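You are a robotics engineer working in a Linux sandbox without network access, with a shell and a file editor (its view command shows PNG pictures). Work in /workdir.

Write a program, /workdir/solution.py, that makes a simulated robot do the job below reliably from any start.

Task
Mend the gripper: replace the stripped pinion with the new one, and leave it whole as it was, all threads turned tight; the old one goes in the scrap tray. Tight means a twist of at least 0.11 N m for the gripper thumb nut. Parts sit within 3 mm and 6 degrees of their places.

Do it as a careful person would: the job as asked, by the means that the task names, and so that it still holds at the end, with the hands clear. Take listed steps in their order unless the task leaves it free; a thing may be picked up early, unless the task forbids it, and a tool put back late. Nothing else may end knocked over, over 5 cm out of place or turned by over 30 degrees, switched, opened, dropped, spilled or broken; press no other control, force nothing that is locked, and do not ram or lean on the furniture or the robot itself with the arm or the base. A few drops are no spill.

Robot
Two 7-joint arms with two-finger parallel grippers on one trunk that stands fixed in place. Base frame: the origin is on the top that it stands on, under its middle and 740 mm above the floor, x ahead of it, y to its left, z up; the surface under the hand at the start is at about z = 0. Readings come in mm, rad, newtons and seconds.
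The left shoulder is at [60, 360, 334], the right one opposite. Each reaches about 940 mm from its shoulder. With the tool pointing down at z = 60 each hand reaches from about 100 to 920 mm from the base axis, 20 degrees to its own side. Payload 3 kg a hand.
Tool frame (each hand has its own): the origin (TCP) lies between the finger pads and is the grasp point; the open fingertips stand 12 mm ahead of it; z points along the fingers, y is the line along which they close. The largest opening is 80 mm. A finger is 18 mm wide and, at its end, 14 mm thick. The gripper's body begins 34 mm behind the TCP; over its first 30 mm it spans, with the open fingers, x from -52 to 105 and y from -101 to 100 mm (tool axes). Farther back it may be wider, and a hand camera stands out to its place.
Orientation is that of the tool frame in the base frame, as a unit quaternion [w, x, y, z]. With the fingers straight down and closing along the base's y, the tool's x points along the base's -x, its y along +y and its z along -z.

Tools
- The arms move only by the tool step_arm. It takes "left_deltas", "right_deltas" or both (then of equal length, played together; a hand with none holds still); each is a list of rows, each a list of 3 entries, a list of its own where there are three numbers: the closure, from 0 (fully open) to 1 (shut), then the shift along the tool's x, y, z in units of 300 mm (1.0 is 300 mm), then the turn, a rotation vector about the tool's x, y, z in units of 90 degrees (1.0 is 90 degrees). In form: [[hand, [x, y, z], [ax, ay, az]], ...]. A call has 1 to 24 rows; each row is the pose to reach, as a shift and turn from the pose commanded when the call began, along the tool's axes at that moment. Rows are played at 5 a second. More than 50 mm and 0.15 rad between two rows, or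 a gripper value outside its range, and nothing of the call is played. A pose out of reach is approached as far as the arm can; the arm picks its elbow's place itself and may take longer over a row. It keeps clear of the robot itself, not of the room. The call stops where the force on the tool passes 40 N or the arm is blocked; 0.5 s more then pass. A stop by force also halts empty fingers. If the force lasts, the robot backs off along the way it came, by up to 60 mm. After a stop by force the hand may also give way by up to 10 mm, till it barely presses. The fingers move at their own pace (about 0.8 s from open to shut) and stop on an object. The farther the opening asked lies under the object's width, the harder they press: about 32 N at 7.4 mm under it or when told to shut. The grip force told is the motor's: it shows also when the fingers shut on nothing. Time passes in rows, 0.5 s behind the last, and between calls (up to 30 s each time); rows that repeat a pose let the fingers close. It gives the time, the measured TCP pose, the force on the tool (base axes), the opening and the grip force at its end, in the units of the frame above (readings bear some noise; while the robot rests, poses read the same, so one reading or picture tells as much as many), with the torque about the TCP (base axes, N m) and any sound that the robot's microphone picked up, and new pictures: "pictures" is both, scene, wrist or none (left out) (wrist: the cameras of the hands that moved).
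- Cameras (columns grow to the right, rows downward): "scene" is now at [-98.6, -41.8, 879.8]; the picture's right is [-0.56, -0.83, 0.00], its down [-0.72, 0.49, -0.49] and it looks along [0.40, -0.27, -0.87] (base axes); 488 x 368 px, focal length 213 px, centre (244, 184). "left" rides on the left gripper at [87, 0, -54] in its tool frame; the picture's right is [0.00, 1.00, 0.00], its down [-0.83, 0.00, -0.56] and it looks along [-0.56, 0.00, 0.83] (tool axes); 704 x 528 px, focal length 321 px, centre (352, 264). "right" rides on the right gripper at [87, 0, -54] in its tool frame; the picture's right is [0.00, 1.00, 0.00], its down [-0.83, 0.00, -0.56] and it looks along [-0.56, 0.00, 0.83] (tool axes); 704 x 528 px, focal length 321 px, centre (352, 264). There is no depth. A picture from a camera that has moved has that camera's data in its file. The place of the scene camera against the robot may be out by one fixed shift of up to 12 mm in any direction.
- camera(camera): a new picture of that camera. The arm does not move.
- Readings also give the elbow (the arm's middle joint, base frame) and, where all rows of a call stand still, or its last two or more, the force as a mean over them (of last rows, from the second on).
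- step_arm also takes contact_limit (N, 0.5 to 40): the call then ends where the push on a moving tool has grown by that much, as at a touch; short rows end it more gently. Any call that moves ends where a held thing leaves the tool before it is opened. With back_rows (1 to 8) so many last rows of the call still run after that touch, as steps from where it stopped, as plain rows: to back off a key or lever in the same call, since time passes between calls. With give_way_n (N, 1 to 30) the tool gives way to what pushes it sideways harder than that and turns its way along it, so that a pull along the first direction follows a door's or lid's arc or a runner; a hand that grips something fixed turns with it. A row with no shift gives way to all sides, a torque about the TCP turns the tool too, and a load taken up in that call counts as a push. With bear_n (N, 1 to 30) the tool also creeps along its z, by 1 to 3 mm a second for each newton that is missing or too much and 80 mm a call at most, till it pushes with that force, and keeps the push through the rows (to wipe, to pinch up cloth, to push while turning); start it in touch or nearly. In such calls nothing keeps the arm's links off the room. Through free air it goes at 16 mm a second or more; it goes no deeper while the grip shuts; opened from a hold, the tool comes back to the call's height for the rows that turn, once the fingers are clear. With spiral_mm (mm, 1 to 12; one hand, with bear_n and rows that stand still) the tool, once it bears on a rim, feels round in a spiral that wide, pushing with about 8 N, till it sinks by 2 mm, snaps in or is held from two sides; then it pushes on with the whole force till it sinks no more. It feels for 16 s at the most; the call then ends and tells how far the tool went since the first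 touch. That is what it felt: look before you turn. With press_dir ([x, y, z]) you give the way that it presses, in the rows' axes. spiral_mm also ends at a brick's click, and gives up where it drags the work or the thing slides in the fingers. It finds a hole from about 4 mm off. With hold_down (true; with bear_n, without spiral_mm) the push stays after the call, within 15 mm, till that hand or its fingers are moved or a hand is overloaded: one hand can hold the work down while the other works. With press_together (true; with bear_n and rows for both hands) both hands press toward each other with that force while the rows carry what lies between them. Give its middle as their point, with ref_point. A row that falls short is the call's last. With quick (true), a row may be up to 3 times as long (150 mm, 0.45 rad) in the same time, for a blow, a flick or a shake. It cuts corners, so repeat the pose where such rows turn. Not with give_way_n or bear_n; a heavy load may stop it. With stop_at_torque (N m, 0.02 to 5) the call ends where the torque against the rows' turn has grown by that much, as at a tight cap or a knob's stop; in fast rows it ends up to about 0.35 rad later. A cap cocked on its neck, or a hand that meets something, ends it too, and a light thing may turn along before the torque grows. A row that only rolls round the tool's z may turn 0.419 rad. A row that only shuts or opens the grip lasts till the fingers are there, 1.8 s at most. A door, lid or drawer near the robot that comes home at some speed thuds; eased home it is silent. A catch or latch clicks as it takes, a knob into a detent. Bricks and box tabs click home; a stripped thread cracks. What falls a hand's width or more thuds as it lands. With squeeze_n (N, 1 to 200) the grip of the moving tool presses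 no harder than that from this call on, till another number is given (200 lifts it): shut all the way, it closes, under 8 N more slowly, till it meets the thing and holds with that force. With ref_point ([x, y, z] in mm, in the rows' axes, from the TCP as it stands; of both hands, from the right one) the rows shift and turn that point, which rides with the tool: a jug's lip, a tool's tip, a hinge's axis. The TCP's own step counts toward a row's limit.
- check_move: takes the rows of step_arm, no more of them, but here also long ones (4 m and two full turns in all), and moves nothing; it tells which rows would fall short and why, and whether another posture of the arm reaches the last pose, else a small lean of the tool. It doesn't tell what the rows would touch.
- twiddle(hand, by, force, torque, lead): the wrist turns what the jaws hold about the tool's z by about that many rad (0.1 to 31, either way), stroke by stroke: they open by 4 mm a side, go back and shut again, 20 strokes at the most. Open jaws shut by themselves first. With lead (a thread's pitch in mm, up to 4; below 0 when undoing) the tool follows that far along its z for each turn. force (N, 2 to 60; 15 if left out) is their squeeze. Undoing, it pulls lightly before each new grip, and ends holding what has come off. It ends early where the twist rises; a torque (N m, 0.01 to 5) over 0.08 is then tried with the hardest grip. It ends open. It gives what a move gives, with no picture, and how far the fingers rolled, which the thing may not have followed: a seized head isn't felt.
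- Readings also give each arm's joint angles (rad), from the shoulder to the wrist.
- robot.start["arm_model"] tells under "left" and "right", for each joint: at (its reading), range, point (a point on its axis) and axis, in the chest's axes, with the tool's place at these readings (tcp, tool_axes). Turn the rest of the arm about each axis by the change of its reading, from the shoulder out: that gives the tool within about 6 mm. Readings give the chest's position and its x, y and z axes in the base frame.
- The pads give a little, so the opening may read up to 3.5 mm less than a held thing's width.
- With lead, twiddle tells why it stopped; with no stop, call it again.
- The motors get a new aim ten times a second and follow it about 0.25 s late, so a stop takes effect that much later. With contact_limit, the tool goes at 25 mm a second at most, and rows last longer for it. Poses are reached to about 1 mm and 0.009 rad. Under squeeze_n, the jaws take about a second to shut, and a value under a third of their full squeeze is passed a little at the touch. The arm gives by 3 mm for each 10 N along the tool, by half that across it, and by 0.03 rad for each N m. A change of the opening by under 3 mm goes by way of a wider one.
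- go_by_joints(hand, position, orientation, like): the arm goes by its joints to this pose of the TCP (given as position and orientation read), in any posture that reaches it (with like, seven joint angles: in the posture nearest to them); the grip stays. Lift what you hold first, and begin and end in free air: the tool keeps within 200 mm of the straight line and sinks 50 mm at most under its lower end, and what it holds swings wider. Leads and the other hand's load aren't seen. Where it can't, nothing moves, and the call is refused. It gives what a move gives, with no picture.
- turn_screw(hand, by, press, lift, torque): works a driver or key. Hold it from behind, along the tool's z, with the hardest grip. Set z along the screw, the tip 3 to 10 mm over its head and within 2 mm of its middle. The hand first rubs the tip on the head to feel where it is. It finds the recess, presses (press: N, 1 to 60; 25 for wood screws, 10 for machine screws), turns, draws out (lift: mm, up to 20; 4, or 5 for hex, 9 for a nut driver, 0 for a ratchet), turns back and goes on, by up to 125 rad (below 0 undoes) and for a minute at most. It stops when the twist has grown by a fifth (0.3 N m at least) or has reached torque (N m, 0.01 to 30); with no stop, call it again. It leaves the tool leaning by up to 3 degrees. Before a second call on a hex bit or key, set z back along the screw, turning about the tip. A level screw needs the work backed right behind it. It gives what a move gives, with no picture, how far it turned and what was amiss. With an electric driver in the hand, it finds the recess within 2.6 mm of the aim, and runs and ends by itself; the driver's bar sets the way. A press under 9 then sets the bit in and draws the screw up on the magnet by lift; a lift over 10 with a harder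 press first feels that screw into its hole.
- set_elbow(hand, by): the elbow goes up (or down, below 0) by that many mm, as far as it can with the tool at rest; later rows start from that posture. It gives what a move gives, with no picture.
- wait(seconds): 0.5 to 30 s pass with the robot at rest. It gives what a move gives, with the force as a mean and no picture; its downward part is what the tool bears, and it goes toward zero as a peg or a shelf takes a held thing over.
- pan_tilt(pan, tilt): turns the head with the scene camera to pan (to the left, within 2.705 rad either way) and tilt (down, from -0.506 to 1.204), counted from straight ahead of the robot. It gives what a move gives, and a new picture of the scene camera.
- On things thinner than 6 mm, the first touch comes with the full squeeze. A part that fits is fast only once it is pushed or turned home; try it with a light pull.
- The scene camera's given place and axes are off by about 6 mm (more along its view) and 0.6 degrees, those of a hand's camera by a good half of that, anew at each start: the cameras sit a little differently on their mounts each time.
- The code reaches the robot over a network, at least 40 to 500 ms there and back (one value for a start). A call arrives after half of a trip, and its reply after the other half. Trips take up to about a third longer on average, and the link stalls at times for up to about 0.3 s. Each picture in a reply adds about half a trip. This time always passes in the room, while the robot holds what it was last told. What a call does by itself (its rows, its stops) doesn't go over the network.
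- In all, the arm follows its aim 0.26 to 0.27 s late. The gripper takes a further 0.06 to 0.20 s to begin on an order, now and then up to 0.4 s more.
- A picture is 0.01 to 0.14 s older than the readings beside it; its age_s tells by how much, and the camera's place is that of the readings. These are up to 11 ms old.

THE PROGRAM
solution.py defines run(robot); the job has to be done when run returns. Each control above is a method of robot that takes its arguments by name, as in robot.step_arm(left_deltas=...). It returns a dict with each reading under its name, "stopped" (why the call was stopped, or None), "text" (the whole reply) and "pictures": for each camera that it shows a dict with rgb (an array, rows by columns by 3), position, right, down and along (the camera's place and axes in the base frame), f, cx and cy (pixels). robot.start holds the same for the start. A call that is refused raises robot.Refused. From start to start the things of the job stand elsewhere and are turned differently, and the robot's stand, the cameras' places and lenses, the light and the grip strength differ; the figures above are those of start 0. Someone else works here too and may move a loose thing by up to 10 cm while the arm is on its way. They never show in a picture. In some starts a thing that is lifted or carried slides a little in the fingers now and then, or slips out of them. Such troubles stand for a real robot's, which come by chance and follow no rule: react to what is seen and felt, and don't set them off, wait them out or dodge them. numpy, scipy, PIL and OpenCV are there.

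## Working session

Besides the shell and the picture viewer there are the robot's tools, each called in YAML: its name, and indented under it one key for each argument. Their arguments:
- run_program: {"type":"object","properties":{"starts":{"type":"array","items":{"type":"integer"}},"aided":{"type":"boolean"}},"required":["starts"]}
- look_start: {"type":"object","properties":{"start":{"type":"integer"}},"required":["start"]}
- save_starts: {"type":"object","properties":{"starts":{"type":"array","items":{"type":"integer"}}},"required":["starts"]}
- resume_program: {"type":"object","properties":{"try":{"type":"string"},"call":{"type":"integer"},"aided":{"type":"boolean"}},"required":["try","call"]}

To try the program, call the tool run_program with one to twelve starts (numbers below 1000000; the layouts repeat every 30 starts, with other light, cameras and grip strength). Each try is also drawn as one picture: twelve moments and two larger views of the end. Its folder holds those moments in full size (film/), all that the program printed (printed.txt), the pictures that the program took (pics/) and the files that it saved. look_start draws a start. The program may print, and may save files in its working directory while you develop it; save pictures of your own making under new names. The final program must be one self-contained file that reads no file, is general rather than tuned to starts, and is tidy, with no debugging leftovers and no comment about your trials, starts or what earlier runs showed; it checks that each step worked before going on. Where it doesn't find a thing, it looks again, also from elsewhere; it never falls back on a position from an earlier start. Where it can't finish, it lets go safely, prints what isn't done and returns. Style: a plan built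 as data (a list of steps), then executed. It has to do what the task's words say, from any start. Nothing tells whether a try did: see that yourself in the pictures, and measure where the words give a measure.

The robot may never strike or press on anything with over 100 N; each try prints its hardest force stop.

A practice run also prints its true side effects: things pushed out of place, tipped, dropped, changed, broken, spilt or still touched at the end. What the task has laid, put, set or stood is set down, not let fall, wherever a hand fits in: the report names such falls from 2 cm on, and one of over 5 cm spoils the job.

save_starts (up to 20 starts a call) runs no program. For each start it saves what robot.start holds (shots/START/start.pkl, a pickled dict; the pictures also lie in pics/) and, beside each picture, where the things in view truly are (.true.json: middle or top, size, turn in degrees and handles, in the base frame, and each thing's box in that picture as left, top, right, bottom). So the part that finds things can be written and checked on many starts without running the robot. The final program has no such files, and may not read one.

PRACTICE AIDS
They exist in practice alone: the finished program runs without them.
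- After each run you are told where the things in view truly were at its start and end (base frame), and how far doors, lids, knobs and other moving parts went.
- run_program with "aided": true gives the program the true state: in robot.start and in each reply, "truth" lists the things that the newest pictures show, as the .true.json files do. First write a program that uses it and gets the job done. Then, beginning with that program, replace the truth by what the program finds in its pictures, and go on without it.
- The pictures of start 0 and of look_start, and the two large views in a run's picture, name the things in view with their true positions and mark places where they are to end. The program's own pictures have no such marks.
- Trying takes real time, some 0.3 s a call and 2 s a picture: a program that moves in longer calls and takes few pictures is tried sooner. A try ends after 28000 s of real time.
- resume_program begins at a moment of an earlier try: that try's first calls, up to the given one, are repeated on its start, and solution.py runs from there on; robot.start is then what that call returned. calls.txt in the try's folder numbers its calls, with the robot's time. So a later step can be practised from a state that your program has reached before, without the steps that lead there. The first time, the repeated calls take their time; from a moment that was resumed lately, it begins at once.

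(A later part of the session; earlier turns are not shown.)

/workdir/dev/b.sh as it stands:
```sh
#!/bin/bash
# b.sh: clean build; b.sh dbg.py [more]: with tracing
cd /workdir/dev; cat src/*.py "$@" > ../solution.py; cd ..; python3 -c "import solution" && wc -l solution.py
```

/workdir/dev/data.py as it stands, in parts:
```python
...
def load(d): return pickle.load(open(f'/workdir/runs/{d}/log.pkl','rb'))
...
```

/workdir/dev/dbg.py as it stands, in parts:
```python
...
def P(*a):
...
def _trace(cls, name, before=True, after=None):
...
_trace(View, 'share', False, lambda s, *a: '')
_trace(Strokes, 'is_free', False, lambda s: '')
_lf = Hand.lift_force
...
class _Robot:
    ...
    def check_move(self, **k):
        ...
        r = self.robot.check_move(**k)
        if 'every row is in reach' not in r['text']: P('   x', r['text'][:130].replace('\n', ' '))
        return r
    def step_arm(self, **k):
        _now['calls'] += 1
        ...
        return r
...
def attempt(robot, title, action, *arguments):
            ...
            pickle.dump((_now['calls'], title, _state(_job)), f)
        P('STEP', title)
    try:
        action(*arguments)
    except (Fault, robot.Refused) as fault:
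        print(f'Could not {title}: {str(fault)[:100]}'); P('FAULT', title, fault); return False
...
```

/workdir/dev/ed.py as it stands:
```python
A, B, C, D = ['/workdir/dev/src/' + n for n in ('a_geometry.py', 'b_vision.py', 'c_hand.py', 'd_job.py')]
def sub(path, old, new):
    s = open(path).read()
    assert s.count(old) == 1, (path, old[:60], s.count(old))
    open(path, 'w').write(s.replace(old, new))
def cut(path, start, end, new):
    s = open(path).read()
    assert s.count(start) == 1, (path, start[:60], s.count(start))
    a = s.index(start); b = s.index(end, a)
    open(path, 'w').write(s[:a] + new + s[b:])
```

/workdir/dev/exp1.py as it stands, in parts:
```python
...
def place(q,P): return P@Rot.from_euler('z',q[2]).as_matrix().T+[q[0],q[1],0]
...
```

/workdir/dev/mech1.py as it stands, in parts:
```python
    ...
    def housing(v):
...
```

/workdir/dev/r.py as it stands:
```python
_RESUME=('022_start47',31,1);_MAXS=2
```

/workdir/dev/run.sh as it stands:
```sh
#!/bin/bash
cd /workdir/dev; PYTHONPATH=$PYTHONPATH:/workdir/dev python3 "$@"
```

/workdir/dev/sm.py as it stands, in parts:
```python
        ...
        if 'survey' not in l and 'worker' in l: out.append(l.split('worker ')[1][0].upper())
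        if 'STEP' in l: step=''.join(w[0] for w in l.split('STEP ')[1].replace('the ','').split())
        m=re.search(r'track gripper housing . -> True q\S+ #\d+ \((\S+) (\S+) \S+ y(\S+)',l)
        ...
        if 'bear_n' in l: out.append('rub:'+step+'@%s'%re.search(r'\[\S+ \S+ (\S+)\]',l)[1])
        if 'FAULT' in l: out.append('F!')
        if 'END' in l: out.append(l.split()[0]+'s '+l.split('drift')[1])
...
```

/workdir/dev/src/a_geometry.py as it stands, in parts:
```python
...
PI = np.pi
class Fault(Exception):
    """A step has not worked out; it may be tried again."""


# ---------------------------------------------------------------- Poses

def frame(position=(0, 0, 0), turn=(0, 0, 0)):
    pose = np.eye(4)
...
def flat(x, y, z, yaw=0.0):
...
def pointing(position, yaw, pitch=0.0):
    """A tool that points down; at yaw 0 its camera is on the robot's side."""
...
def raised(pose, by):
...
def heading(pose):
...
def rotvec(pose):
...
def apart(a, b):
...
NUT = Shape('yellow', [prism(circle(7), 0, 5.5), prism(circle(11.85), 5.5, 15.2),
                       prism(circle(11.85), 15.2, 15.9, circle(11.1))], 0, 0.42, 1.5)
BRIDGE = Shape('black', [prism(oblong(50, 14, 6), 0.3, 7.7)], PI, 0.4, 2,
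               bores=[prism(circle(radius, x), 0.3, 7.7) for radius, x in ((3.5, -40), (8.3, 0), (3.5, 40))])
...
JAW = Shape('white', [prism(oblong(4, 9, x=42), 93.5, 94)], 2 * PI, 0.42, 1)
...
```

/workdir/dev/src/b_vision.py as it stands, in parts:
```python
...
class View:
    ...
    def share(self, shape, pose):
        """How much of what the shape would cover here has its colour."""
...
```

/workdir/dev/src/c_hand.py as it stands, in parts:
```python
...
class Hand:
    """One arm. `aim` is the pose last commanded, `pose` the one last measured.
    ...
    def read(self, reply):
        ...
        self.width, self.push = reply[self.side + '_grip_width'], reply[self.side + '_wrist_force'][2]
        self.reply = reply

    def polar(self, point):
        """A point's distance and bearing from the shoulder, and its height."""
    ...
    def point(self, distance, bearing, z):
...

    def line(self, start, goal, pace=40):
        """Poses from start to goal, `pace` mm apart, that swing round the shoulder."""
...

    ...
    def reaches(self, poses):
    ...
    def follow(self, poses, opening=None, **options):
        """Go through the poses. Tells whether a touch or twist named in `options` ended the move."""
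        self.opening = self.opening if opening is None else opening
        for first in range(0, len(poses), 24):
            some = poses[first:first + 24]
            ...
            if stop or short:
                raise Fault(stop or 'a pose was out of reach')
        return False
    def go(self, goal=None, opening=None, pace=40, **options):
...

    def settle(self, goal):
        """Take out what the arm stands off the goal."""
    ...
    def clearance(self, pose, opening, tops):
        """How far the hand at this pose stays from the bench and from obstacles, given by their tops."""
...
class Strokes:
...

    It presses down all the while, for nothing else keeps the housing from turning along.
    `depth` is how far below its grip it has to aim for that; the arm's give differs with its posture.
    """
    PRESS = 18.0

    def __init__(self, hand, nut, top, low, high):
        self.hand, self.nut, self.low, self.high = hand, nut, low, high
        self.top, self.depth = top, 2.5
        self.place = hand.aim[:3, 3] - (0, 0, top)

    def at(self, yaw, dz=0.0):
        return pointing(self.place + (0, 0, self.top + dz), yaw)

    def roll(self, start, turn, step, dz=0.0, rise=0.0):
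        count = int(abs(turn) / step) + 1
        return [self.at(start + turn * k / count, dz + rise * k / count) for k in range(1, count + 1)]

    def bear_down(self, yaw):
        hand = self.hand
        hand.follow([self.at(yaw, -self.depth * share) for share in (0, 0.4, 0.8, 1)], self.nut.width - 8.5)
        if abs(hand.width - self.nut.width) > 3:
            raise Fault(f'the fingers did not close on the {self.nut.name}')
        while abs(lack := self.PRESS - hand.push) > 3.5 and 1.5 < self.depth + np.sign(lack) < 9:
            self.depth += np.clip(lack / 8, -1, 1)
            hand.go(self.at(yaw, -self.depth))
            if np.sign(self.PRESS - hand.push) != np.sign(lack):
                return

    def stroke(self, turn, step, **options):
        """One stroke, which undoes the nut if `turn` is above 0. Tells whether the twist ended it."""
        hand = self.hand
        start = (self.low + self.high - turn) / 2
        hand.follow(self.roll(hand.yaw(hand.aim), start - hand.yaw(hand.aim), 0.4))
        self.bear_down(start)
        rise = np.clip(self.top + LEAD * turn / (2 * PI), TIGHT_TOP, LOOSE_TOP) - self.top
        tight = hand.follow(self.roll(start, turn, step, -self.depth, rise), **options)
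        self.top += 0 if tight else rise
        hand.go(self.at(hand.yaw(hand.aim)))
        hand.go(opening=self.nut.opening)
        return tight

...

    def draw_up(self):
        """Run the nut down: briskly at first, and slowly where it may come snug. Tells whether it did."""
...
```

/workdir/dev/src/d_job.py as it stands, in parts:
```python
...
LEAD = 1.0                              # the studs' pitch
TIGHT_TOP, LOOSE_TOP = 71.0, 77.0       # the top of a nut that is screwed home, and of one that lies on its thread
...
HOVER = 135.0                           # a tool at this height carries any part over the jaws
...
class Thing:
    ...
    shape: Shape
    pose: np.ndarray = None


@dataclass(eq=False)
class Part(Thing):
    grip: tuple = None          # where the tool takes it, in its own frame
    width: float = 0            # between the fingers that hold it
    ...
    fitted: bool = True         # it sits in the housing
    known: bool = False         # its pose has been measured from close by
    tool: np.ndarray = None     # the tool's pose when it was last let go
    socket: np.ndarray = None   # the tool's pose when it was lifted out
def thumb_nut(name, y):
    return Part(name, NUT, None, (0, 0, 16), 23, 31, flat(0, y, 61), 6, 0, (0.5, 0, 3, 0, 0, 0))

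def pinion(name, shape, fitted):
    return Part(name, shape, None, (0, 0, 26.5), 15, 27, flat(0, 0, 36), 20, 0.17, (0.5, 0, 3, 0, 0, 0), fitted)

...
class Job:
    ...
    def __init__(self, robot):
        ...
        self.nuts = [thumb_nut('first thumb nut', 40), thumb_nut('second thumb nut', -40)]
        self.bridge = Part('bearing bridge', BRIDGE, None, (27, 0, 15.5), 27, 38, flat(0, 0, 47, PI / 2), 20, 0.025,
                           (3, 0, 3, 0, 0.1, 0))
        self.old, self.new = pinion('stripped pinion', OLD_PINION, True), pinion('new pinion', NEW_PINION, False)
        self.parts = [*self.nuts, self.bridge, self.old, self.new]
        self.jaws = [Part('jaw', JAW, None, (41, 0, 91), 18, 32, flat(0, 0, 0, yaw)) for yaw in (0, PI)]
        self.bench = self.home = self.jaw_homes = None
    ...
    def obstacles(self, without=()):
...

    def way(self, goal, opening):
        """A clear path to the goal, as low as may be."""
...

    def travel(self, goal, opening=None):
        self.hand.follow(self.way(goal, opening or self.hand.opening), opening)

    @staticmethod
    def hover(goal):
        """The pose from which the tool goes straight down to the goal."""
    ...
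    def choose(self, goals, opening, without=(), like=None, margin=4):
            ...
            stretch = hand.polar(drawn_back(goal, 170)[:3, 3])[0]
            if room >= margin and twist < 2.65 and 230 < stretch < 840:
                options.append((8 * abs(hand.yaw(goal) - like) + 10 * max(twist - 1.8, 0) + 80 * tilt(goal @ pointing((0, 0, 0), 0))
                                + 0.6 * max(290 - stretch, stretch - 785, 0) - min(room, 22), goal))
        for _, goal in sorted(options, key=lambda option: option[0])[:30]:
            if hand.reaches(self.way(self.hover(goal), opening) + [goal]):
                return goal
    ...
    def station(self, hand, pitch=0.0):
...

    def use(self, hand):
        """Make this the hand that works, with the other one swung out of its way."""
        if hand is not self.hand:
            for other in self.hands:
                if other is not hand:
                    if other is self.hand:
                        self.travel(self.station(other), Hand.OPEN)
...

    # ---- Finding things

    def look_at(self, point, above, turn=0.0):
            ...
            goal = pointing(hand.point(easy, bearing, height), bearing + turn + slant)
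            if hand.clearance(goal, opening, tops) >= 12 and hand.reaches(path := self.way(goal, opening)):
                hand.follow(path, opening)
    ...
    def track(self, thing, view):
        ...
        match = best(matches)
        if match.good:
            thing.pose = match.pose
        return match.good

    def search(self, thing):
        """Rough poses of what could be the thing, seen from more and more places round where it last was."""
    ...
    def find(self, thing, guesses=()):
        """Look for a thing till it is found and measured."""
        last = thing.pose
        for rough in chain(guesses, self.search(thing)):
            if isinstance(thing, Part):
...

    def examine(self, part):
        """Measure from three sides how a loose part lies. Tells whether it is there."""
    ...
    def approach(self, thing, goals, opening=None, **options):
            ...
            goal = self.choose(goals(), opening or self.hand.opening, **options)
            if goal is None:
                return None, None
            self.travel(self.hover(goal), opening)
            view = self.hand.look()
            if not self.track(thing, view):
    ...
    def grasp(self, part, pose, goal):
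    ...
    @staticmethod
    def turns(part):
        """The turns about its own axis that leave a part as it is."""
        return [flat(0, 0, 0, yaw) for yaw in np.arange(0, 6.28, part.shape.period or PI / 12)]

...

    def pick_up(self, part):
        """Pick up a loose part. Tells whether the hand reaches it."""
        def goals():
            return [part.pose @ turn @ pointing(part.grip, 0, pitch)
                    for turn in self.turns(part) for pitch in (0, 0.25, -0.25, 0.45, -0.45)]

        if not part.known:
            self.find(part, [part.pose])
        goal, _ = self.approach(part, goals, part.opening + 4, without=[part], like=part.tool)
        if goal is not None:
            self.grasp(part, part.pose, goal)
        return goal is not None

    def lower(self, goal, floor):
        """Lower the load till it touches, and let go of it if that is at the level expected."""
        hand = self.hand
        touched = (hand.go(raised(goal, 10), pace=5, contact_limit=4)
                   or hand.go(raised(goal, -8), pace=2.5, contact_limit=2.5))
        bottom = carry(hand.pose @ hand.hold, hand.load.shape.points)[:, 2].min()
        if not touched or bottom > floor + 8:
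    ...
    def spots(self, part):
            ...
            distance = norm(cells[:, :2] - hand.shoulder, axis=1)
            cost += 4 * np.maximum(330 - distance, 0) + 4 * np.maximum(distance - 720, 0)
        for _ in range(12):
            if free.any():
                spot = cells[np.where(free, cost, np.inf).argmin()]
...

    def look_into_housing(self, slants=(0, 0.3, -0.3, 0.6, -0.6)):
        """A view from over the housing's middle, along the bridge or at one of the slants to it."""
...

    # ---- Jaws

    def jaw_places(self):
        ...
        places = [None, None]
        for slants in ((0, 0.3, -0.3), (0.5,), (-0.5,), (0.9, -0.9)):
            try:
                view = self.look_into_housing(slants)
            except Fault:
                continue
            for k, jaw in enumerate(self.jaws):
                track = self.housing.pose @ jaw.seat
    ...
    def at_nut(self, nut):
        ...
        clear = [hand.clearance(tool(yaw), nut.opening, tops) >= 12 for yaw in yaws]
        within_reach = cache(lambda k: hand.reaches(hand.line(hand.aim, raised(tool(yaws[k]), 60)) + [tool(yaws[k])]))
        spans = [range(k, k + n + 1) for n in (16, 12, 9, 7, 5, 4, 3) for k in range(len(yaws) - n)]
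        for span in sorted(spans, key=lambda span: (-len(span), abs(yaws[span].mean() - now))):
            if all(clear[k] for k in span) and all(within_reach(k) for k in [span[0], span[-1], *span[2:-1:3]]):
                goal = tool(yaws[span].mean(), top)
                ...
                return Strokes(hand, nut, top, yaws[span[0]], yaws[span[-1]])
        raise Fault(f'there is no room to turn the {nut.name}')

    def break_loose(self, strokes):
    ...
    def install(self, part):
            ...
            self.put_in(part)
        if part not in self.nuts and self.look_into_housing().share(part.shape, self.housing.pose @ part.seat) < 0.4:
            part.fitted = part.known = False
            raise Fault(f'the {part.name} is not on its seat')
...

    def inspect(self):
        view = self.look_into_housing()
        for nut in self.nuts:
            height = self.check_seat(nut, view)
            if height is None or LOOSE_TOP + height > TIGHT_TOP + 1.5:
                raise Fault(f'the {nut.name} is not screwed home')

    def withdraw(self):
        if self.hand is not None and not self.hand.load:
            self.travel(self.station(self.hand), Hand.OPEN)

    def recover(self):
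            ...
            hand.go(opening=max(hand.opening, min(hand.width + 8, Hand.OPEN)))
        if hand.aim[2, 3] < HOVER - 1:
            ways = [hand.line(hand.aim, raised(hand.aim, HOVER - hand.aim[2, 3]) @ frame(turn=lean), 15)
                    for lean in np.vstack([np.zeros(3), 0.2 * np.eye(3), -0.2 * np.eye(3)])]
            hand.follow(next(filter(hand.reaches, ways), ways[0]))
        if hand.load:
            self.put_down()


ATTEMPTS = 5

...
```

```bash
cd /workdir/dev; cat > /tmp/e5.py <<'EOF'
from ed import *
sub(A, '''    """A step has not worked out; it may be tried again."""
''', '''    """A step has not worked out; it may be tried again."""


class Halt(Fault):
    """The arm has stopped short of its aim."""
''')
sub(C, '''        self.opening = self.opening if opening is None else opening
''', '''        if opening is not None and not self.load:
            self.opening = opening
''')
sub(C, "raise Fault(stop or 'a pose was out of reach')", "raise Halt(stop or 'a pose was out of reach')")
sub(C, '''        self.reply = reply
''', '''        self.joints, self.reply = reply[self.side + '_joint angles'], reply
''')
sub(C, '''    def settle(self, goal):''', '''    def raise_elbow(self):
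        """Much rolling of the wrist lets the elbow creep sideways, which narrows the arm's reach."""
        if abs(self.joints[2]) > 0.9:
            self.read(self.robot.set_elbow(hand=self.side, by=120))

    def unwind(self, goal):
        """Go through free air to the goal, into a posture with the elbow on top."""
        x, y, z, w = Rotation.from_matrix(goal[:3, :3]).as_quat()
        bearing = self.polar(goal[:3, 3])[1]
        like = [-bearing, -0.8, 0, 2.6, 0, 1.3, heading(goal) - bearing]
        self.read(self.robot.go_by_joints(hand=self.side, position=goal[:3, 3].tolist(), orientation=[w, x, y, z], like=like))
        self.aim = self.pose if self.reply['stopped'] else goal

    def settle(self, goal):''')
cut(C, '''    It presses down all the while, for nothing else''', '''    def draw_up(self):''', '''    It presses down all the while, for nothing else keeps the housing from turning along.
    `depth` is how far below its grip it has to aim for that; the arm's give differs with its posture.
    """

    def __init__(self, hand, nut, top, low, high):
        self.hand, self.nut, self.low, self.high = hand, nut, low, high
        self.top, self.turned, self.halts = top, 0.0, 0
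        self.press, self.depth = 17.0, 3.0
        self.place = hand.aim[:3, 3] - (0, 0, top)

    def at(self, yaw, dz=0.0):
        return pointing(self.place + (0, 0, self.top + dz), yaw)

    def roll(self, yaw, step, dz=0.0, rise=0.0, **options):
        hand, start = self.hand, self.hand.yaw(self.hand.aim)
        count = int(abs(yaw - start) / step) + 1
        return hand.follow([self.at(start + (yaw - start) * t, dz + rise * t) for t in np.arange(1, count + 1) / count], **options)

    def bear_down(self, yaw):
        hand = self.hand
        hand.follow([self.at(yaw, -self.depth * share) for share in (0, 0.4, 0.8, 1)], self.nut.width - 8.5)
        if abs(hand.width - self.nut.width) > 3:
            raise Fault(f'the fingers did not close on the {self.nut.name}')
        while hand.push < self.press - 3 and self.depth < 7:
            self.depth += 1
            hand.go(self.at(yaw, -self.depth))
        if hand.push > self.press + 4:
            self.depth -= 1
            hand.go(self.at(yaw, -self.depth))

    def give_in(self, target):
        """After a halt on the way to the target yaw: press less, or keep short of that place."""
        yaw = self.hand.yaw(self.hand.pose)
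        self.halts += 1
        if self.hand.reply['stopped']:
            self.press, self.depth = max(self.press - 2, 13), max(self.depth - 2, 2)
        elif target > yaw:
            self.high = yaw - 0.15
        else:
            self.low = yaw + 0.15
        if self.halts > 5 or self.high - self.low < 0.45:
            raise Fault(f'the hand is hindered in turning the {self.nut.name}')

    def stroke(self, turn, step, **options):
        """One stroke, which undoes the nut if `turn` is above 0. Tells whether the twist ended it."""
        hand, tight = self.hand, False
        start = target = (self.low + self.high - turn) / 2
        hand.raise_elbow()
        try:
            self.roll(start, 0.4)
            self.bear_down(start)
            target = start + turn
            tight = self.roll(target, step, -self.depth, self.top_after(turn) - self.top, **options)
        except Halt:
            self.give_in(target)
        turned = 0 if target == start else hand.yaw(hand.aim) - start
        self.top, self.turned = self.top_after(turned), self.turned + turned
        hand.go(self.at(hand.yaw(hand.aim)))
        hand.go(opening=self.nut.opening)
        return tight

    def top_after(self, turn):
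        return np.clip(self.top + LEAD * turn / (2 * PI), TIGHT_TOP, LOOSE_TOP)

    def wind(self, turns, step, **options):
        end = self.turned + turns * 2 * PI
        while abs(left := end - self.turned) > 0.1:
            if self.stroke(left / np.ceil(abs(left) / (self.high - self.low)), step, **options):
                return True
        return False

''')
sub(D, '''        within_reach = cache(lambda k: hand.reaches(hand.line(hand.aim, raised(tool(yaws[k]), 60)) + [tool(yaws[k])]))
''', '''        within_reach = cache(lambda k: hand.reaches(hand.line(hand.aim, raised(tool(yaws[k]), 60)) + [raised(tool(yaws[k]), -8)]))
''')
sub(D, 'for k in [span[0], span[-1], *span[2:-1:3]]', 'for k in [span[0], span[-1], *span[1:-1]]')
sub(D, '''        raise Fault(f'there is no room to turn the {nut.name}')
''', '''        self.worker = self.other_hand()
        raise Fault(f'there is no room to turn the {nut.name}')
''')
sub(D, '''        if goal is None:
            raise Fault('the hand cannot reach into the housing')
''', '''        if goal is None:
            self.worker = self.other_hand()
            raise Fault('the hand cannot reach into the housing')
''')
sub(D, "230 < stretch < 840", "230 < stretch < 795")
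sub(D, "+ 0.6 * max(290 - stretch, stretch - 785, 0)", "+ 0.6 * max(290 - stretch, stretch - 760, 0)")
sub(D, "if hand.reaches(self.way(self.hover(goal), opening) + [goal]):", "if hand.reaches(self.way(self.hover(goal), opening) + [raised(goal, -8)]):")
sub(D, '''        if hand is not self.hand:
            for other''', '''        if hand is not self.hand:
            if self.hand and self.hand.load:
                self.put_down()
            for other''')
sub(D, '''    def travel(self, goal, opening=None):
        self.hand.follow(self.way(goal, opening or self.hand.opening), opening)
''', '''    def travel(self, goal, opening=None):
        self.hand.follow(self.way(goal, opening or self.hand.opening), opening)
        self.hand.raise_elbow()
''')
cut(D, '''    def pick_up(self, part):''', '''    def lower(self''', '''    def pick_up(self, part):
        """Pick up a loose part; in a tight place, higher up and with more of a lean. Tells whether the hand reaches it."""
        def goals():
            return [part.pose @ turn @ raised(pointing(part.grip, 0, pitch), higher)
                    for turn in self.turns(part) for pitch in pitches]

        if self.hand.load is part:
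            return True
        if not part.known:
            self.find(part, [part.pose])
        for pitches, higher, margin in (((0, 0.25, -0.25), 0, 4),
                                        ((0, 0.25, -0.25, 0.5, -0.5, 0.75), min(part.shape.height / 4, 4), 2)):
            goal, _ = self.approach(part, goals, part.opening + 4, without=[part], like=part.tool, margin=margin)
            if goal is not None:
                self.grasp(part, part.pose, goal)
                return True
        return False

''')
cut(D, '''    def look_into_housing(self''', '''    # ---- Jaws''', '''    def housing_views(self):
        """Views from over the housing's middle: along the bridge, and then at more and more of a slant to it."""
        def goals():
            return [self.housing.pose @ pointing((0, 0, HOVER), yaw + side) for yaw in slants for side in (PI / 2, -PI / 2)]

        for slants in ((0, 0.3, -0.3), (0.5,), (-0.5,), (0.9, -0.9), (1.5,)):
            goal, view = self.approach(self.housing, goals, Hand.OPEN, without=[self.housing])
            if goal is not None:
                yield view

''')
sub(D, '''        for slants in ((0, 0.3, -0.3), (0.5,), (-0.5,), (0.9, -0.9)):
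            try:
                view = self.look_into_housing(slants)
            except Fault:
                continue
            for k, jaw''', '''        for view in self.housing_views():
            for k, jaw''')
sub(D, '''        if part not in self.nuts and self.look_into_housing().share(part.shape, self.housing.pose @ part.seat) < 0.4:
''', '''        if part not in self.nuts and not any(view.share(part.shape, self.housing.pose @ part.seat) > 0.4
                                             for view in self.housing_views()):
''')
cut(D, '''    def inspect(self):''', '''    def withdraw(self):''', '''    def inspect(self):
        unsure = self.nuts
        for view in self.housing_views():
            heights = [self.check_seat(nut, view) for nut in unsure]
            unsure = [nut for nut, height in zip(unsure, heights) if height is None or LOOSE_TOP + height > TIGHT_TOP + 1.5]
            if not unsure:
                return
        raise Fault(f'the {unsure[0].name} is not screwed home')

''')
sub(D, '''        if hand.load:
            self.put_down()


ATTEMPTS''', '''        if abs(hand.joints[2]) > 1.3:
            hand.go(raised(hand.aim, max(350 - hand.aim[2, 3], 0)))
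            hand.unwind(self.station(hand))
        if hand.load:
            self.put_down()


ATTEMPTS''')
sub(D, '''            cost += 4 * np.maximum(330 - distance, 0) + 4 * np.maximum(distance - 720, 0)
''', '''            cost += 4 * np.maximum(330 - distance, 0) + 4 * np.maximum(distance - 720, 0)
        cost += 2 * np.maximum(80 - self.bench.room[::3, ::3].ravel(), 0)
''')
sub('dbg.py', '''    def step_arm(self, **k):''', '''    def set_elbow(self, **k):
        _now['calls'] += 1; j = _job.hand.joints[:3]; r = self.robot.set_elbow(**k); P('   elbow', j, r[k['hand'] + '_joint angles'][:3], r['stopped'] or ''); return r
    def go_by_joints(self, **k):
        _now['calls'] += 1; j = _job.hand.joints; r = self.robot.go_by_joints(**k); P('   joints', j, r[k['hand'] + '_joint angles'], r['stopped'] or ''); return r
    def step_arm(self, **k):''')
sub('dbg.py', "        P('STEP', title)", "        P('STEP', title, _job.hand and _job.hand.joints[:3])")
sub('dbg.py', "except (Fault, robot.Refused) as fault:", "except (Fault, robot.Refused) as fault:")
sub('dbg.py', "_trace(Strokes, 'is_free', False, lambda s: '')", "_trace(Strokes, 'is_free', False, lambda s: 'depth %.0f' % s.depth)\n_trace(Strokes, 'give_in', False, lambda s, t: 'span %.1f..%.1f depth %.0f' % (s.low, s.high, s.depth))")
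sub('sm.py', "l.split('STEP ')[1].replace('the ','').split())", "l.split('STEP ')[1].split('[')[0].replace('the ','').split())")
sub('sm.py', "        if 'FAULT' in l", "        if 'give_in' in l: out.append('halt')\n        if '   elbow' in l: out.append('e')\n        if '   joints' in l: out.append('JOINTS')\n        if 'left the tool' in l or 'slipped' in l: out.append('DROP')\n        if 'FAULT' in l")
EOF
./run.sh /tmp/e5.py; ./b.sh dbg.py; python3 -c "
import pickle
for s in (0,3):
  d=pickle.load(open('/workdir/shots/%d/start.pkl'%s,'rb'))
  for k in ('left','right'): print(d[k+'_position'],d[k+'_orientation'],d[k+'_joint angles'])"
```

```text
1519 solution.py
[581.0, -103.0, 312.9] [0.0, 0.0, 1.0, 0.0] [0.703, 0.485, 0.03, 1.44, -0.016, 1.218, 0.735]
[377.8, -510.0, 288.7] [0.0, 0.0, 1.0, 0.0] [-0.476, -0.567, 0.037, 2.738, 0.023, 0.97, -0.459]
[534.1, 204.2, 312.4] [0.0, 0.0, 1.0, 0.0] [0.215, -0.122, 0.099, 2.264, 0.014, 1.0, 0.307]
[585.9, -251.1, 266.5] [0.0, 0.0, 1.0, 0.0] [0.115, 0.044, 0.089, 2.194, -0.005, 0.904, 0.208]
```

```bash
cd /workdir/dev; cat > /tmp/e6.py <<'EOF'
from ed import *
sub(C, "like = [-bearing, -0.8, 0, 2.6, 0, 1.3, heading(goal) - bearing]", "like = [-self.outward * bearing, -0.8, 0, 2.6, 0, 1.3, self.outward * (heading(goal) - bearing)]")
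EOF
./run.sh /tmp/e6.py; echo "_RESUME=('022_start33',478,1)" > r.py; ./b.sh dbg.py r.py; cat > o.sh <<'EOF'
#!/bin/bash
# o.sh START [from] [to]: trace of the newest run of a start, without reach checks
grep -v "   x " $(ls -d /workdir/runs/*_start$1 | tail -1)/out.txt | sed 's/   */ /g' | cut -c1-${W:-170} | sed -n "${2:-1},${3:-200}p"
EOF
chmod +x o.sh
```

```text
1520 solution.py
```

resume_program:
  try: "022_start33"
  call: 478
  aided: true

```text
start 33: the program ran to its end; ended at 856 s after 205 calls; force stops 0; side effects: none; picture: runs/027_start33/film.png
truly, at the start (base frame, mm): gripper housing middle [317.0, 46.0, 33.0], turned -77.0 degrees; gripper jaw middle [312.0, 31.0, 65.0], turned -77.0 degrees; gripper jaw middle [322.0, 61.0, 65.0], turned 103.0 degrees; pinion middle [313.0, 392.0, 12.0], turned 135.0 degrees; bearing bridge middle [317.0, 46.0, 51.0], turned -77.0 degrees; gripper thumb nut middle [278.0, 37.0, 63.0], turned -77.0 degrees; grip scrap tray top [389.0, -225.0, 4.0], turned -95.0 degrees; gripper leaflet middle [591.0, 64.0, 133.0], turned -83.0 degrees; scrap tray middle [389.0, -225.0, 12.0], turned -95.0 degrees; pinion board middle [370.0, 282.0, 7.0], turned -94.0 degrees
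truly, at the end (base frame, mm): gripper housing middle [309.0, 64.0, 33.0], turned -77.0 degrees; gripper jaw middle [304.0, 50.0, 65.0], turned -77.0 degrees; gripper jaw middle [314.0, 78.0, 65.0], turned 103.0 degrees; pinion middle [309.0, 64.0, 48.0], turned -168.0 degrees; bearing bridge middle [159.0, -122.0, 4.0], turned 23.0 degrees; gripper thumb nut middle [310.0, -118.0, 8.0], turned 142.0 degrees; gripper thumb nut middle [159.0, 60.0, 8.0], turned -136.0 degrees; stripped pinion middle [389.0, -225.0, 16.0], turned -47.0 degrees; grip scrap tray top [389.0, -225.0, 4.0], turned -95.0 degrees; pinion board middle [370.0, 282.0, 7.0], turned -94.0 degrees; gripper leaflet middle [591.0, 64.0, 133.0], turned -83.0 degrees; scrap tray middle [389.0, -225.0, 12.0], turned -95.0 degrees
Could not put in the new pinion: there is no way to look there
Could not put in the new pinion: the hand cannot reach into the housing
Could not put in the new pinion: the hand cannot reach into the housing
Could not put in the new pinion: a pose was out of reach
The gripper is mended, and the stripped pinion is in the scrap tray.
```

```bash
cd /workdir/dev; ./o.sh 33;  echo "_RESUME=('022_start41',556,1)" > r.py; ./b.sh dbg.py r.py
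```

```text
 0.0 c478 STEP put in the new pinion [-1.342, -0.248, 2.414]
 0.0 c478 install new pinion
 0.0 c478 fetch new pinion
 0.0 c478 pick_up new pinion
 0.0 c478 find new pinion .
 643.0 c537 FAULT put in the new pinion there is no way to look there
 643.0 c537 recover 
 650.1 c540 joints [-1.538, -0.962, 2.26, 0.759, 0.688, 1.627, 0.148] [0.447, -0.958, 0.012, 2.681, 0.01, 1.421, 0.449] 
 650.1 c540 STEP put in the new pinion [0.447, -0.958, 0.012]
 650.1 c540 install new pinion
 650.1 c540 fetch new pinion
 650.1 c540 pick_up new pinion
 650.1 c540 find new pinion .
 670.5 c549 examine new pinion -> True q0.88 #4 (312.9 393.3 0.0 y15.0 t0) err[-0.1 1.3 0. ] y-0 T0
 673.6 c552 elbow [0.869, 1.41, 0.997] [0.869, 1.408, 0.995] 
 675.3 c553 track new pinion . -> True q0.93 #5 (313.6 392.7 0.0 y-15.1 t0) err[0.6 0.7 0. ] y-0 T0 
 676.8 c556 elbow [0.862, 1.408, 0.995] [0.862, 1.408, 0.995] 
 678.6 c557 track new pinion . -> True q0.92 #6 (313.4 392.6 0.0 y-45.1 t0) err[0.4 0.6 0. ] y-0 T0 
 680.1 c560 elbow [0.862, 1.408, 0.995] [0.862, 1.408, 0.995] 
 681.8 c561 track new pinion . -> True q0.94 #7 (313.4 392.6 0.0 y-45.0 t0) err[0.4 0.6 0. ] y0 T0 
 691.0 c569 lift new pinion (313.4 392.6 0.0 y-45.0 t0) -> None w15.1 f20 hold[ 0. 0. 27.6] tool(313.3 392.5 76.2 y15.1 t0)
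 691.0 c569 put_in new pinion
 691.0 c573 FAULT put in the new pinion the hand cannot reach into the housing
 691.0 c573 recover 
 693.5 c579 put_down 
 694.3 c580 check_hold . -> None q0.53 #8 hold[ 0.1 0. 27.6] err[-0. -0.5 -0.3] y-1 T12
 697.8 c583 elbow [0.115, 0.929, 1.183] [0.798, 0.414, 0.497] 
 703.9 c585 ! {'contact_limit': 2.5} row 7 (right hand): the force on the tool changed b [174.9, 134.9, 27.5] yaw 0.27 F [0.5, 0.3, -0.3] w 15.1
 706.3 c587 let_go -> None 
 707.1 c588 track new pinion . -> True q0.95 #9 (174.4 135.3 0.0 y-45.2 t0) err[0.4 0.3 0.1] y-0 T0 
 707.1 c588 STEP put in the new pinion [0.799, 0.405, 0.497]
 707.1 c588 install new pinion
 734.2 c593 calibrate 
 737.6 c596 track gripper housing . -> True q0.91 #10 (309.3 59.8 0.0 y103.7 t0) err[-0.7 -4.2 -0. ] y-0 T0 jaws[-10.4, 15.9]
 751.7 c608 -> None left q0.82 #14 [ 2.7 -1.9 -2.1] [-0.1 0.1 0.2] err[ 0.3 -0.2 -0. ] y-0 T0
 751.7 c608 fetch new pinion
 751.7 c608 pick_up new pinion
 755.7 c611 elbow [-0.005, -0.674, 1.63] [-0.007, -0.672, 1.632] 
 757.4 c612 track new pinion . -> True q0.95 #15 (175.2 135.0 0.0 y-45.4 t0) err[ 1.2 -0. 0.1] y-0 T0 
 768.8 c623 lift new pinion (175.2 135.0 0.0 y-45.4 t0) -> None w14.8 f20 hold[-0.1 0. 26.8] tool(175.0 130.6 78.0 y-15.4 t0)
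 768.8 c623 put_in new pinion
 768.8 c627 FAULT put in the new pinion the hand cannot reach into the housing
 768.8 c627 recover 
 771.2 c631 put_down 
 772.0 c632 check_hold . -> None q0.96 #16 hold[-0.2 0. 26.8] err[ 0.5 -0.3 -0.1] y1 T12
 773.9 c635 elbow [0.016, -0.911, 1.676] [-0.014, -0.667, 1.628] 
 779.3 c637 ! {'contact_limit': 2.5} row 6 (left hand): the force on the tool changed by [175.1, 138.8, 26.8] yaw -0.25 F [0.5, 0.2, 0.1] w 14.8
 781.7 c639 let_go -> None 
 782.6 c640 track new pinion . -> True q0.96 #17 (175.1 139.2 0.0 y-14.9 t0) err[1.1 0.2 0. ] y0 T0 
 782.6 c640 STEP put in the new pinion [-0.012, -0.635, 1.614]
 782.6 c640 install new pinion
 784.8 c641 ! {} [180.8, 139.2, 86.1] yaw -0.24 F [1.0, 0.6, 0.0] w 80.0
 784.8 c641 FAULT put in the new pinion a pose was out of reach
 784.8 c641 recover 
 789.3 c648 joints [0.002, -1.232, 0.686, 2.693, 0.642, 1.787, 0.035] [0.445, -0.962, 0.01, 2.681, 0.012, 1.421, 0.447] 
 789.3 c648 STEP put in the new pinion [0.445, -0.962, 0.01]
 789.3 c648 install new pinion
 814.5 c653 fetch new pinion
 814.5 c653 pick_up new pinion
 820.3 c656 track new pinion . -> True q0.95 #18 (174.2 139.5 0.0 y-14.8 t0) err[0.2 0.5 0. ] y0 T0 
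 831.7 c667 lift new pinion (174.2 139.5 0.0 y-14.8 t0) -> None w15.0 f18 hold[ 1.1 0. 26.8] tool(174.4 136.9 75.7 y15.3 t0)
 831.7 c667 put_in new pinion
 835.7 c670 track gripper housing . -> True q0.76 #19 (309.2 64.1 0.0 y103.9 t0) err[-0.8 0.1 -0. ] y-0 T0 jaws[-14.7, 11.6]
 835.7 c670 check_hold . -> None q0.21 #19 hold[ 1.1 0. 26.8] err[ 0.6 -0.1 0. ] y-0 T0
 843.8 c677 ! {'contact_limit': 3} row 8 (right hand): the force on the tool changed b [309.0, 65.2, 71.2] yaw 1.25 F [0.1, 0.4, 0.5] w 15.0
 849.3 c678 ! {'bear_n': 4} [309.6, 65.5, 62.4] yaw 1.25 F [0.3, -0.9, 4.2] w 15.0
 851.9 c680 let_go -> None 
 855.7 c683 track gripper housing . -> True q0.81 #20 (308.5 64.6 0.0 y103.4 t0) err[-0.5 0.6 -0. ] y0 T0 jaws[-13.2, 11.7]
 855.7 c683 share . (308.5 64.6 36.0 y101.4 t0) -> 0.82 
 855.7 c683 END drift (19.4 3.5 0.0 y0.6 t0)
1520 solution.py
```

resume_program:
  try: "022_start41"
  call: 556
  aided: true

```text
start 41: the program ran to its end; ended at 969 s after 150 calls; force stops 0; side effects: none; picture: runs/028_start41/film.png
truly, at the start (base frame, mm): gripper housing middle [322.0, -161.0, 33.0], turned -144.0 degrees; gripper jaw middle [307.0, -162.0, 65.0], turned -144.0 degrees; gripper jaw middle [338.0, -159.0, 65.0], turned 36.0 degrees; bearing bridge middle [322.0, -161.0, 51.0], turned -144.0 degrees; gripper thumb nut middle [346.0, -193.0, 63.0], turned -144.0 degrees; grip scrap tray top [323.0, -404.0, 4.0], turned -61.0 degrees; gripper leaflet middle [550.0, -230.0, 133.0], turned -90.0 degrees; scrap tray middle [323.0, -404.0, 12.0], turned -61.0 degrees; pinion board middle [306.0, 85.0, 7.0], turned -74.0 degrees
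truly, at the end (base frame, mm): gripper housing middle [318.0, -169.0, 33.0], turned -145.0 degrees; gripper jaw middle [304.0, -169.0, 65.0], turned -146.0 degrees; gripper jaw middle [331.0, -169.0, 65.0], turned 34.0 degrees; pinion middle [318.0, -169.0, 48.0], turned -123.0 degrees; bearing bridge middle [319.0, -169.0, 51.0], turned -146.0 degrees; gripper thumb nut middle [296.0, -136.0, 63.0], turned 75.0 degrees; gripper thumb nut middle [341.0, -202.0, 63.0], turned -61.0 degrees; stripped pinion middle [324.0, -404.0, 16.0], turned -140.0 degrees; grip scrap tray top [323.0, -404.0, 4.0], turned -61.0 degrees; gripper leaflet middle [550.0, -230.0, 133.0], turned -90.0 degrees; scrap tray middle [323.0, -404.0, 12.0], turned -61.0 degrees; pinion board middle [306.0, 85.0, 7.0], turned -74.0 degrees
The gripper is mended, and the stripped pinion is in the scrap tray.
```

```bash
cd /workdir/dev; ./o.sh 41
```

```text
 0.0 c556 STEP screw on the second thumb nut [0.602, 0.36, 0.524]
 0.0 c556 run_down second thumb nut
 0.0 c556 install second thumb nut
 0.0 c556 fetch second thumb nut
 0.0 c556 pick_up second thumb nut
 770.7 c559 track second thumb nut . -> False q0.00 #1 (339.1 -13.0 0.0 y-89.8 t0) err[-77.9 35. -0. ] y0 T0 
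 770.7 c559 find second thumb nut
 784.9 c571 examine second thumb nut -> True q0.99 #5 (417.4 -48.4 0.0 y-1.9 t0) err[ 0.4 -0.4 -0. ] y0 T0
 789.8 c574 track second thumb nut . -> True q1.00 #6 (417.4 -48.4 0.0 y-1.9 t0) err[ 0.4 -0.4 -0. ] y0 T0 
 803.3 c588 lift second thumb nut (417.4 -48.4 0.0 y-1.9 t0) -> None w22.5 f30 hold[ 0. 0. 19.3] tool(416.3 -48.9 69.7 y-1.8 t0)
 803.3 c588 put_in second thumb nut
 807.2 c591 track gripper housing . -> True q0.67 #7 (315.9 -170.2 0.0 y39.2 t0) err[-0.1 -0.2 0. ] y0 T0 jaws[-12.0, 12.3]
 807.2 c591 check_hold . -> None q0.75 #7 hold[-0.1 -0. 19.2] err[ 0.5 -0.8 0.1] y0 T0
 813.0 c596 ! {'contact_limit': 3} row 7 (left hand): the force on the tool changed by [341.7, -201.0, 79.6] yaw -1.14 F [0.8, -0.3, 0.8] w 22.5
 815.4 c598 let_go -> None 
 817.4 c601 track gripper housing . -> True q0.66 #8 (316.3 -170.0 0.0 y39.4 t0) err[0.3 0. 0. ] y0 T0 jaws[-12.4, 12.7]
 817.4 c601 check_seat second thumb nut . -> -0.81 q0.97 #8 err[-0.3 0.1 -0. ] y0 T0
 830.2 c631 span -2.7..0.5 top 76.2 z 78.2
 956.6 c700 elbow [0.29, 0.916, 0.904] [0.867, 0.635, 0.244] 
 964.5 c703 ! {'stop_at_torque': 0.09} row 8 (left hand): the torque grew by the amount as [341.7, -201.5, 71.8] yaw -0.28 F [-0.1, 2.1, 1.6] w 22.6
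 969.2 c706 END drift (-10.2 -3.4 0.0 y2.7 t0)
```

```bash
cd /workdir; grep -B5 "cannot reach into" runs/027_start33/out.txt | cut -c1-190 | sed 's/   */ /g'; grep -A10 " c540 .*find new" runs/027_start33/out.txt | cut -c1-160 | sed 's/   */ /g'; cat runs/022_*/out.txt | grep "   x " | grep -o "the arm[^;]*;\|joint[^;]*;" | sort | uniq -c | sort -rn | head
```

```text
 691.0 c569 put_in new pinion
 691.0 c570 x right hand would fall short: row 1, 2, 3 (row 1: the arm would meet the other arm; short by 19.0 mm and 0.0 rad; another posture o
 691.0 c571 x right hand would fall short: row 1, 2, 3 (row 1: the arm would meet the other arm; short by 19.0 mm and 0.0 rad; another posture o
 691.0 c572 x right hand would fall short: row 1, 2, 3 (row 1: the arm would meet the other arm; short by 19.0 mm and 0.0 rad; another posture o
 691.0 c573 x right hand would fall short: row 1, 2, 3, 14, 15, 16, 17, 18 (row 1: the arm would meet the other arm; short by 19.0 mm and 0.0 ra
 691.0 c573 FAULT put in the new pinion the hand cannot reach into the housing
--
 768.8 c623 put_in new pinion
 768.8 c624 x left hand would fall short: row 2, 3 (row 2: joint 4 at its end (1 is at the shoulder); short by 20.0 mm and 0.0 rad; another post
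 768.8 c625 x left hand would fall short: row 2, 3 (row 2: joint 4 at its end (1 is at the shoulder); short by 20.0 mm and 0.0 rad; another post
 768.8 c626 x left hand would fall short: row 2, 3 (row 2: joint 4 at its end (1 is at the shoulder); short by 20.0 mm and 0.0 rad; another post
 768.8 c627 x left hand would fall short: row 1, 13, 14, 15, 16 (row 1: joint 4 at its end (1 is at the shoulder); short by 20.0 mm and 0.0 rad;
 768.8 c627 FAULT put in the new pinion the hand cannot reach into the housing
 650.1 c540 find new pinion .
 670.5 c549 examine new pinion -> True q0.88 #4 (312.9 393.3 0.0 y15.0 t0) err[-0.1 1.3 0. ] y-0 T0
 673.6 c552 elbow [0.869, 1.41, 0.997] [0.869, 1.408, 0.995] 
 675.3 c553 track new pinion . -> True q0.93 #5 (313.6 392.7 0.0 y-15.1 t0) err[0.6 0.7 0. ] y-0 T0 
 676.8 c556 elbow [0.862, 1.408, 0.995] [0.862, 1.408, 0.995] 
 678.6 c557 track new pinion . -> True q0.92 #6 (313.4 392.6 0.0 y-45.1 t0) err[0.4 0.6 0. ] y-0 T0 
 680.1 c560 elbow [0.862, 1.408, 0.995] [0.862, 1.408, 0.995] 
 681.8 c561 track new pinion . -> True q0.94 #7 (313.4 392.6 0.0 y-45.0 t0) err[0.4 0.6 0. ] y0 T0 
 691.0 c569 lift new pinion (313.4 392.6 0.0 y-45.0 t0) -> None w15.1 f20 hold[ 0. 0. 27.6] tool(313.3 392.5 76.2 y15.1 t0)
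 691.0 c569 put_in new pinion
 691.0 c570 x right hand would fall short: row 1, 2, 3 (row 1: the arm would meet the other arm; short by 19.0 mm and 0.0 rad; another posture o
    350 the arm would meet the other arm;
     59 the arm would meet the robot's body;
     11 joint 7 at its end (1 is at the shoulder);
      7 the arm is stretched;
      5 joint 2, 7 at its end (1 is at the shoulder);
      4 joint 4 at its end (1 is at the shoulder);
```

```bash
cd /workdir/dev; cat > /tmp/e7.py <<'EOF'
from ed import *
cut(D, '''    def way(self, goal, opening):''', '''    @staticmethod
    def hover''', '''    def way(self, goal, opening, then=()):
        """A clear path to the goal, as low as may be, from which the arm can go on to `then`; None if there is none.

        Where the arm is too cramped to rise or sink, it does so farther out in the open.
        """
        hand, tops = self.hand, self.obstacles()
        pace = 28 if hand.load else 40

        def clear(poses):
            return all(hand.clearance(pose, max(opening, hand.opening), tops) >= 6 for pose in poses)

        for first, last in product([hand.aim, *hand.eased(hand.aim)], [goal, *hand.eased(goal)]):
            for height in (0, 70, HOVER, 180, 240, 320, 400):
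                start, end = (raised(pose, max(0, height - pose[2, 3])) for pose in (first, last))
                if clear([start, *hand.line(start, end, pace)]):
                    break
            stops = [hand.aim, first, start, end, last, goal]
            legs = [hand.line(a, b, pace) if not np.allclose(a, b) else [] for a, b in zip(stops, stops[1:])]
            path = sum(legs, []) or [goal]
            if clear(legs[0] + legs[-1]) and hand.reaches([*path, *then]):
                return path
        return None

    def travel(self, goal, opening=None):
        path = self.way(goal, opening or self.hand.opening)
        if path is None:
            raise Fault('the arm finds no way')
        self.hand.follow(path, opening)
        self.hand.raise_elbow()

''')
sub(C, '''    def line(self, start, goal, pace=40):''', '''    def eased(self, pose):
        """The nearest pose at which the arm moves freely, in a list; an empty one if it does so here."""
        place = self.polar(pose[:3, 3])
        free = np.clip(place, (340, -1.0, 0), (640, 1.0, 500))
        return [] if np.allclose(place, free) else [frame(self.point(*free) - pose[:3, 3]) @ pose]

    def line(self, start, goal, pace=40):''')
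sub(D, "if hand.reaches(self.way(self.hover(goal), opening) + [raised(goal, -8)]):", "if self.way(self.hover(goal), opening, then=[raised(goal, -8)]):")
sub(D, "and hand.reaches(path := self.way(goal, opening)):", "and (path := self.way(goal, opening)):")
cut(D, '''    def use(self, hand):''', '''    # ---- Finding things''', '''    def straighten(self):
        """If the arm has wound itself up, lift it high and let it unwind."""
        hand = self.hand
        if abs(hand.joints[2]) > 1.3:
            self.travel(raised(hand.aim, max(350 - hand.aim[2, 3], 0)))
            hand.unwind(self.station(hand))

    def use(self, hand):
        """Make this the hand that works, with the other one swung out of its way."""
        if hand is not self.hand:
            if self.hand is not None:
                if self.hand.load:
                    self.put_down()
                self.travel(self.station(self.hand), Hand.OPEN)
                self.straighten()
            idle = self.hands[hand is self.hands[0]]
            idle.go(pointing(idle.point(700, idle.outward * 2.1, 430), idle.outward * 2.1))
            self.hand = hand
            hand.go(self.station(hand))
        self.straighten()
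        if not hand.calibrated:
            self.calibrate()

''')
sub(D, '''        if abs(hand.joints[2]) > 1.3:
            hand.go(raised(hand.aim, max(350 - hand.aim[2, 3], 0)))
            hand.unwind(self.station(hand))
        if hand.load:
''', '''        self.straighten()
        if hand.load:
''')
sub(D, '''        if hand.aim[2, 3] < HOVER - 1:
            ways = [hand.line(hand.aim, raised(hand.aim, HOVER - hand.aim[2, 3]) @ frame(turn=lean), 15)
''', '''        height = HOVER if apart(hand.aim, self.housing.pose) < 150 else 70
        if hand.aim[2, 3] < height - 1:
            ways = [hand.line(hand.aim, raised(hand.aim, height - hand.aim[2, 3]) @ frame(turn=lean), 15)
''')
sub(D, '''        if goal is None:
            self.worker = self.other_hand()
''', '''        if goal is None:
            self.worker = self.hand if self.hand.load else self.other_hand()
''')
sub(D, '''        if match.good:
            thing.pose = match.pose
        return match.good
''', '''        if match.good:
            alike = [match.pose @ turn for turn in self.turns(thing)] if shape.period else [match.pose]
            thing.pose = min(alike, key=lambda other: norm(rotvec(inv(pose) @ other)))
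        return match.good
''')
sub(D, '''        last = thing.pose
        for rough in chain(''', '''        last, thing.known = thing.pose, False
        for rough in chain(''')
sub(D, '''    def examine(self, part):''', '''    def locate(self, part):
        """Find a loose part unless its pose is known, with the other hand's camera if need be."""
        if not part.known:
            try:
                self.find(part, [part.pose])
            except Fault:
                self.use(self.other_hand())
                self.find(part, [part.pose])

    def examine(self, part):''')
sub(D, '''        if not part.known:
            self.find(part, [part.pose])
        for pitches''', '''        self.locate(part)
        for pitches''')
sub(D, '''        if not part.known:
            self.find(part)
        if tilt''', '''        self.locate(part)
        if tilt''')
sub(D, '''    pose: np.ndarray = None


@dataclass(eq=False)
class Part''', '''    pose: np.ndarray = None
    known: bool = False         # its pose has been measured from close by


@dataclass(eq=False)
class Part''')
sub(D, '''    known: bool = False         # its pose has been measured from close by
    tool:''', '''    tool:''')
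sub(D, "return Part(name, NUT, None, (0, 0, 16), 23, 31, flat(0, y, 61), 6, 0, (0.5, 0, 3, 0, 0, 0))",
 "return Part(name, NUT, grip=(0, 0, 16), width=23, opening=31, seat=flat(0, y, 61), lead_in=6, play=(0.5, 0, 3, 0, 0, 0))")
sub(D, "return Part(name, shape, None, (0, 0, 26.5), 15, 27, flat(0, 0, 36), 20, 0.17, (0.5, 0, 3, 0, 0, 0), fitted)",
 """return Part(name, shape, grip=(0, 0, 26.5), width=15, opening=27, seat=flat(0, 0, 36), lead_in=20, twist=0.17,
                play=(0.5, 0, 3, 0, 0, 0), fitted=fitted)""")
sub(D, """Part('bearing bridge', BRIDGE, None, (27, 0, 15.5), 27, 38, flat(0, 0, 47, PI / 2), 20, 0.025,
                           (3, 0, 3, 0, 0.1, 0))""", """Part('bearing bridge', BRIDGE, grip=(27, 0, 15.5), width=27, opening=38, seat=flat(0, 0, 47, PI / 2),
                           lead_in=20, twist=0.025, play=(3, 0, 3, 0, 0.1, 0))""")
sub(D, "Part('jaw', JAW, None, (41, 0, 91), 18, 32, flat(0, 0, 0, yaw))", "Part('jaw', JAW, grip=(41, 0, 91), width=18, opening=32, seat=flat(0, 0, 0, yaw))")
sub(D, '''    def turns(part):
        """The turns about its own axis that leave a part as it is."""
        return [flat(0, 0, 0, yaw) for yaw in np.arange(0, 6.28, part.shape.period or PI / 12)]''', '''    def turns(thing):
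        """The turns about its own axis that leave a thing as it is."""
        return [flat(0, 0, 0, yaw) for yaw in np.arange(0, 6.28, thing.shape.period or PI / 12)]''')
sub('dbg.py', "if 'every row is in reach' not in r['text']: P('   x', r['text'][:130].replace('\\n', ' '))", "if 'every row is in reach' not in r['text']: P('   x', r['text'][26:150].replace('\\n', ' '))")
EOF
./run.sh /tmp/e7.py; ./b.sh dbg.py
```

```text
1555 solution.py
```

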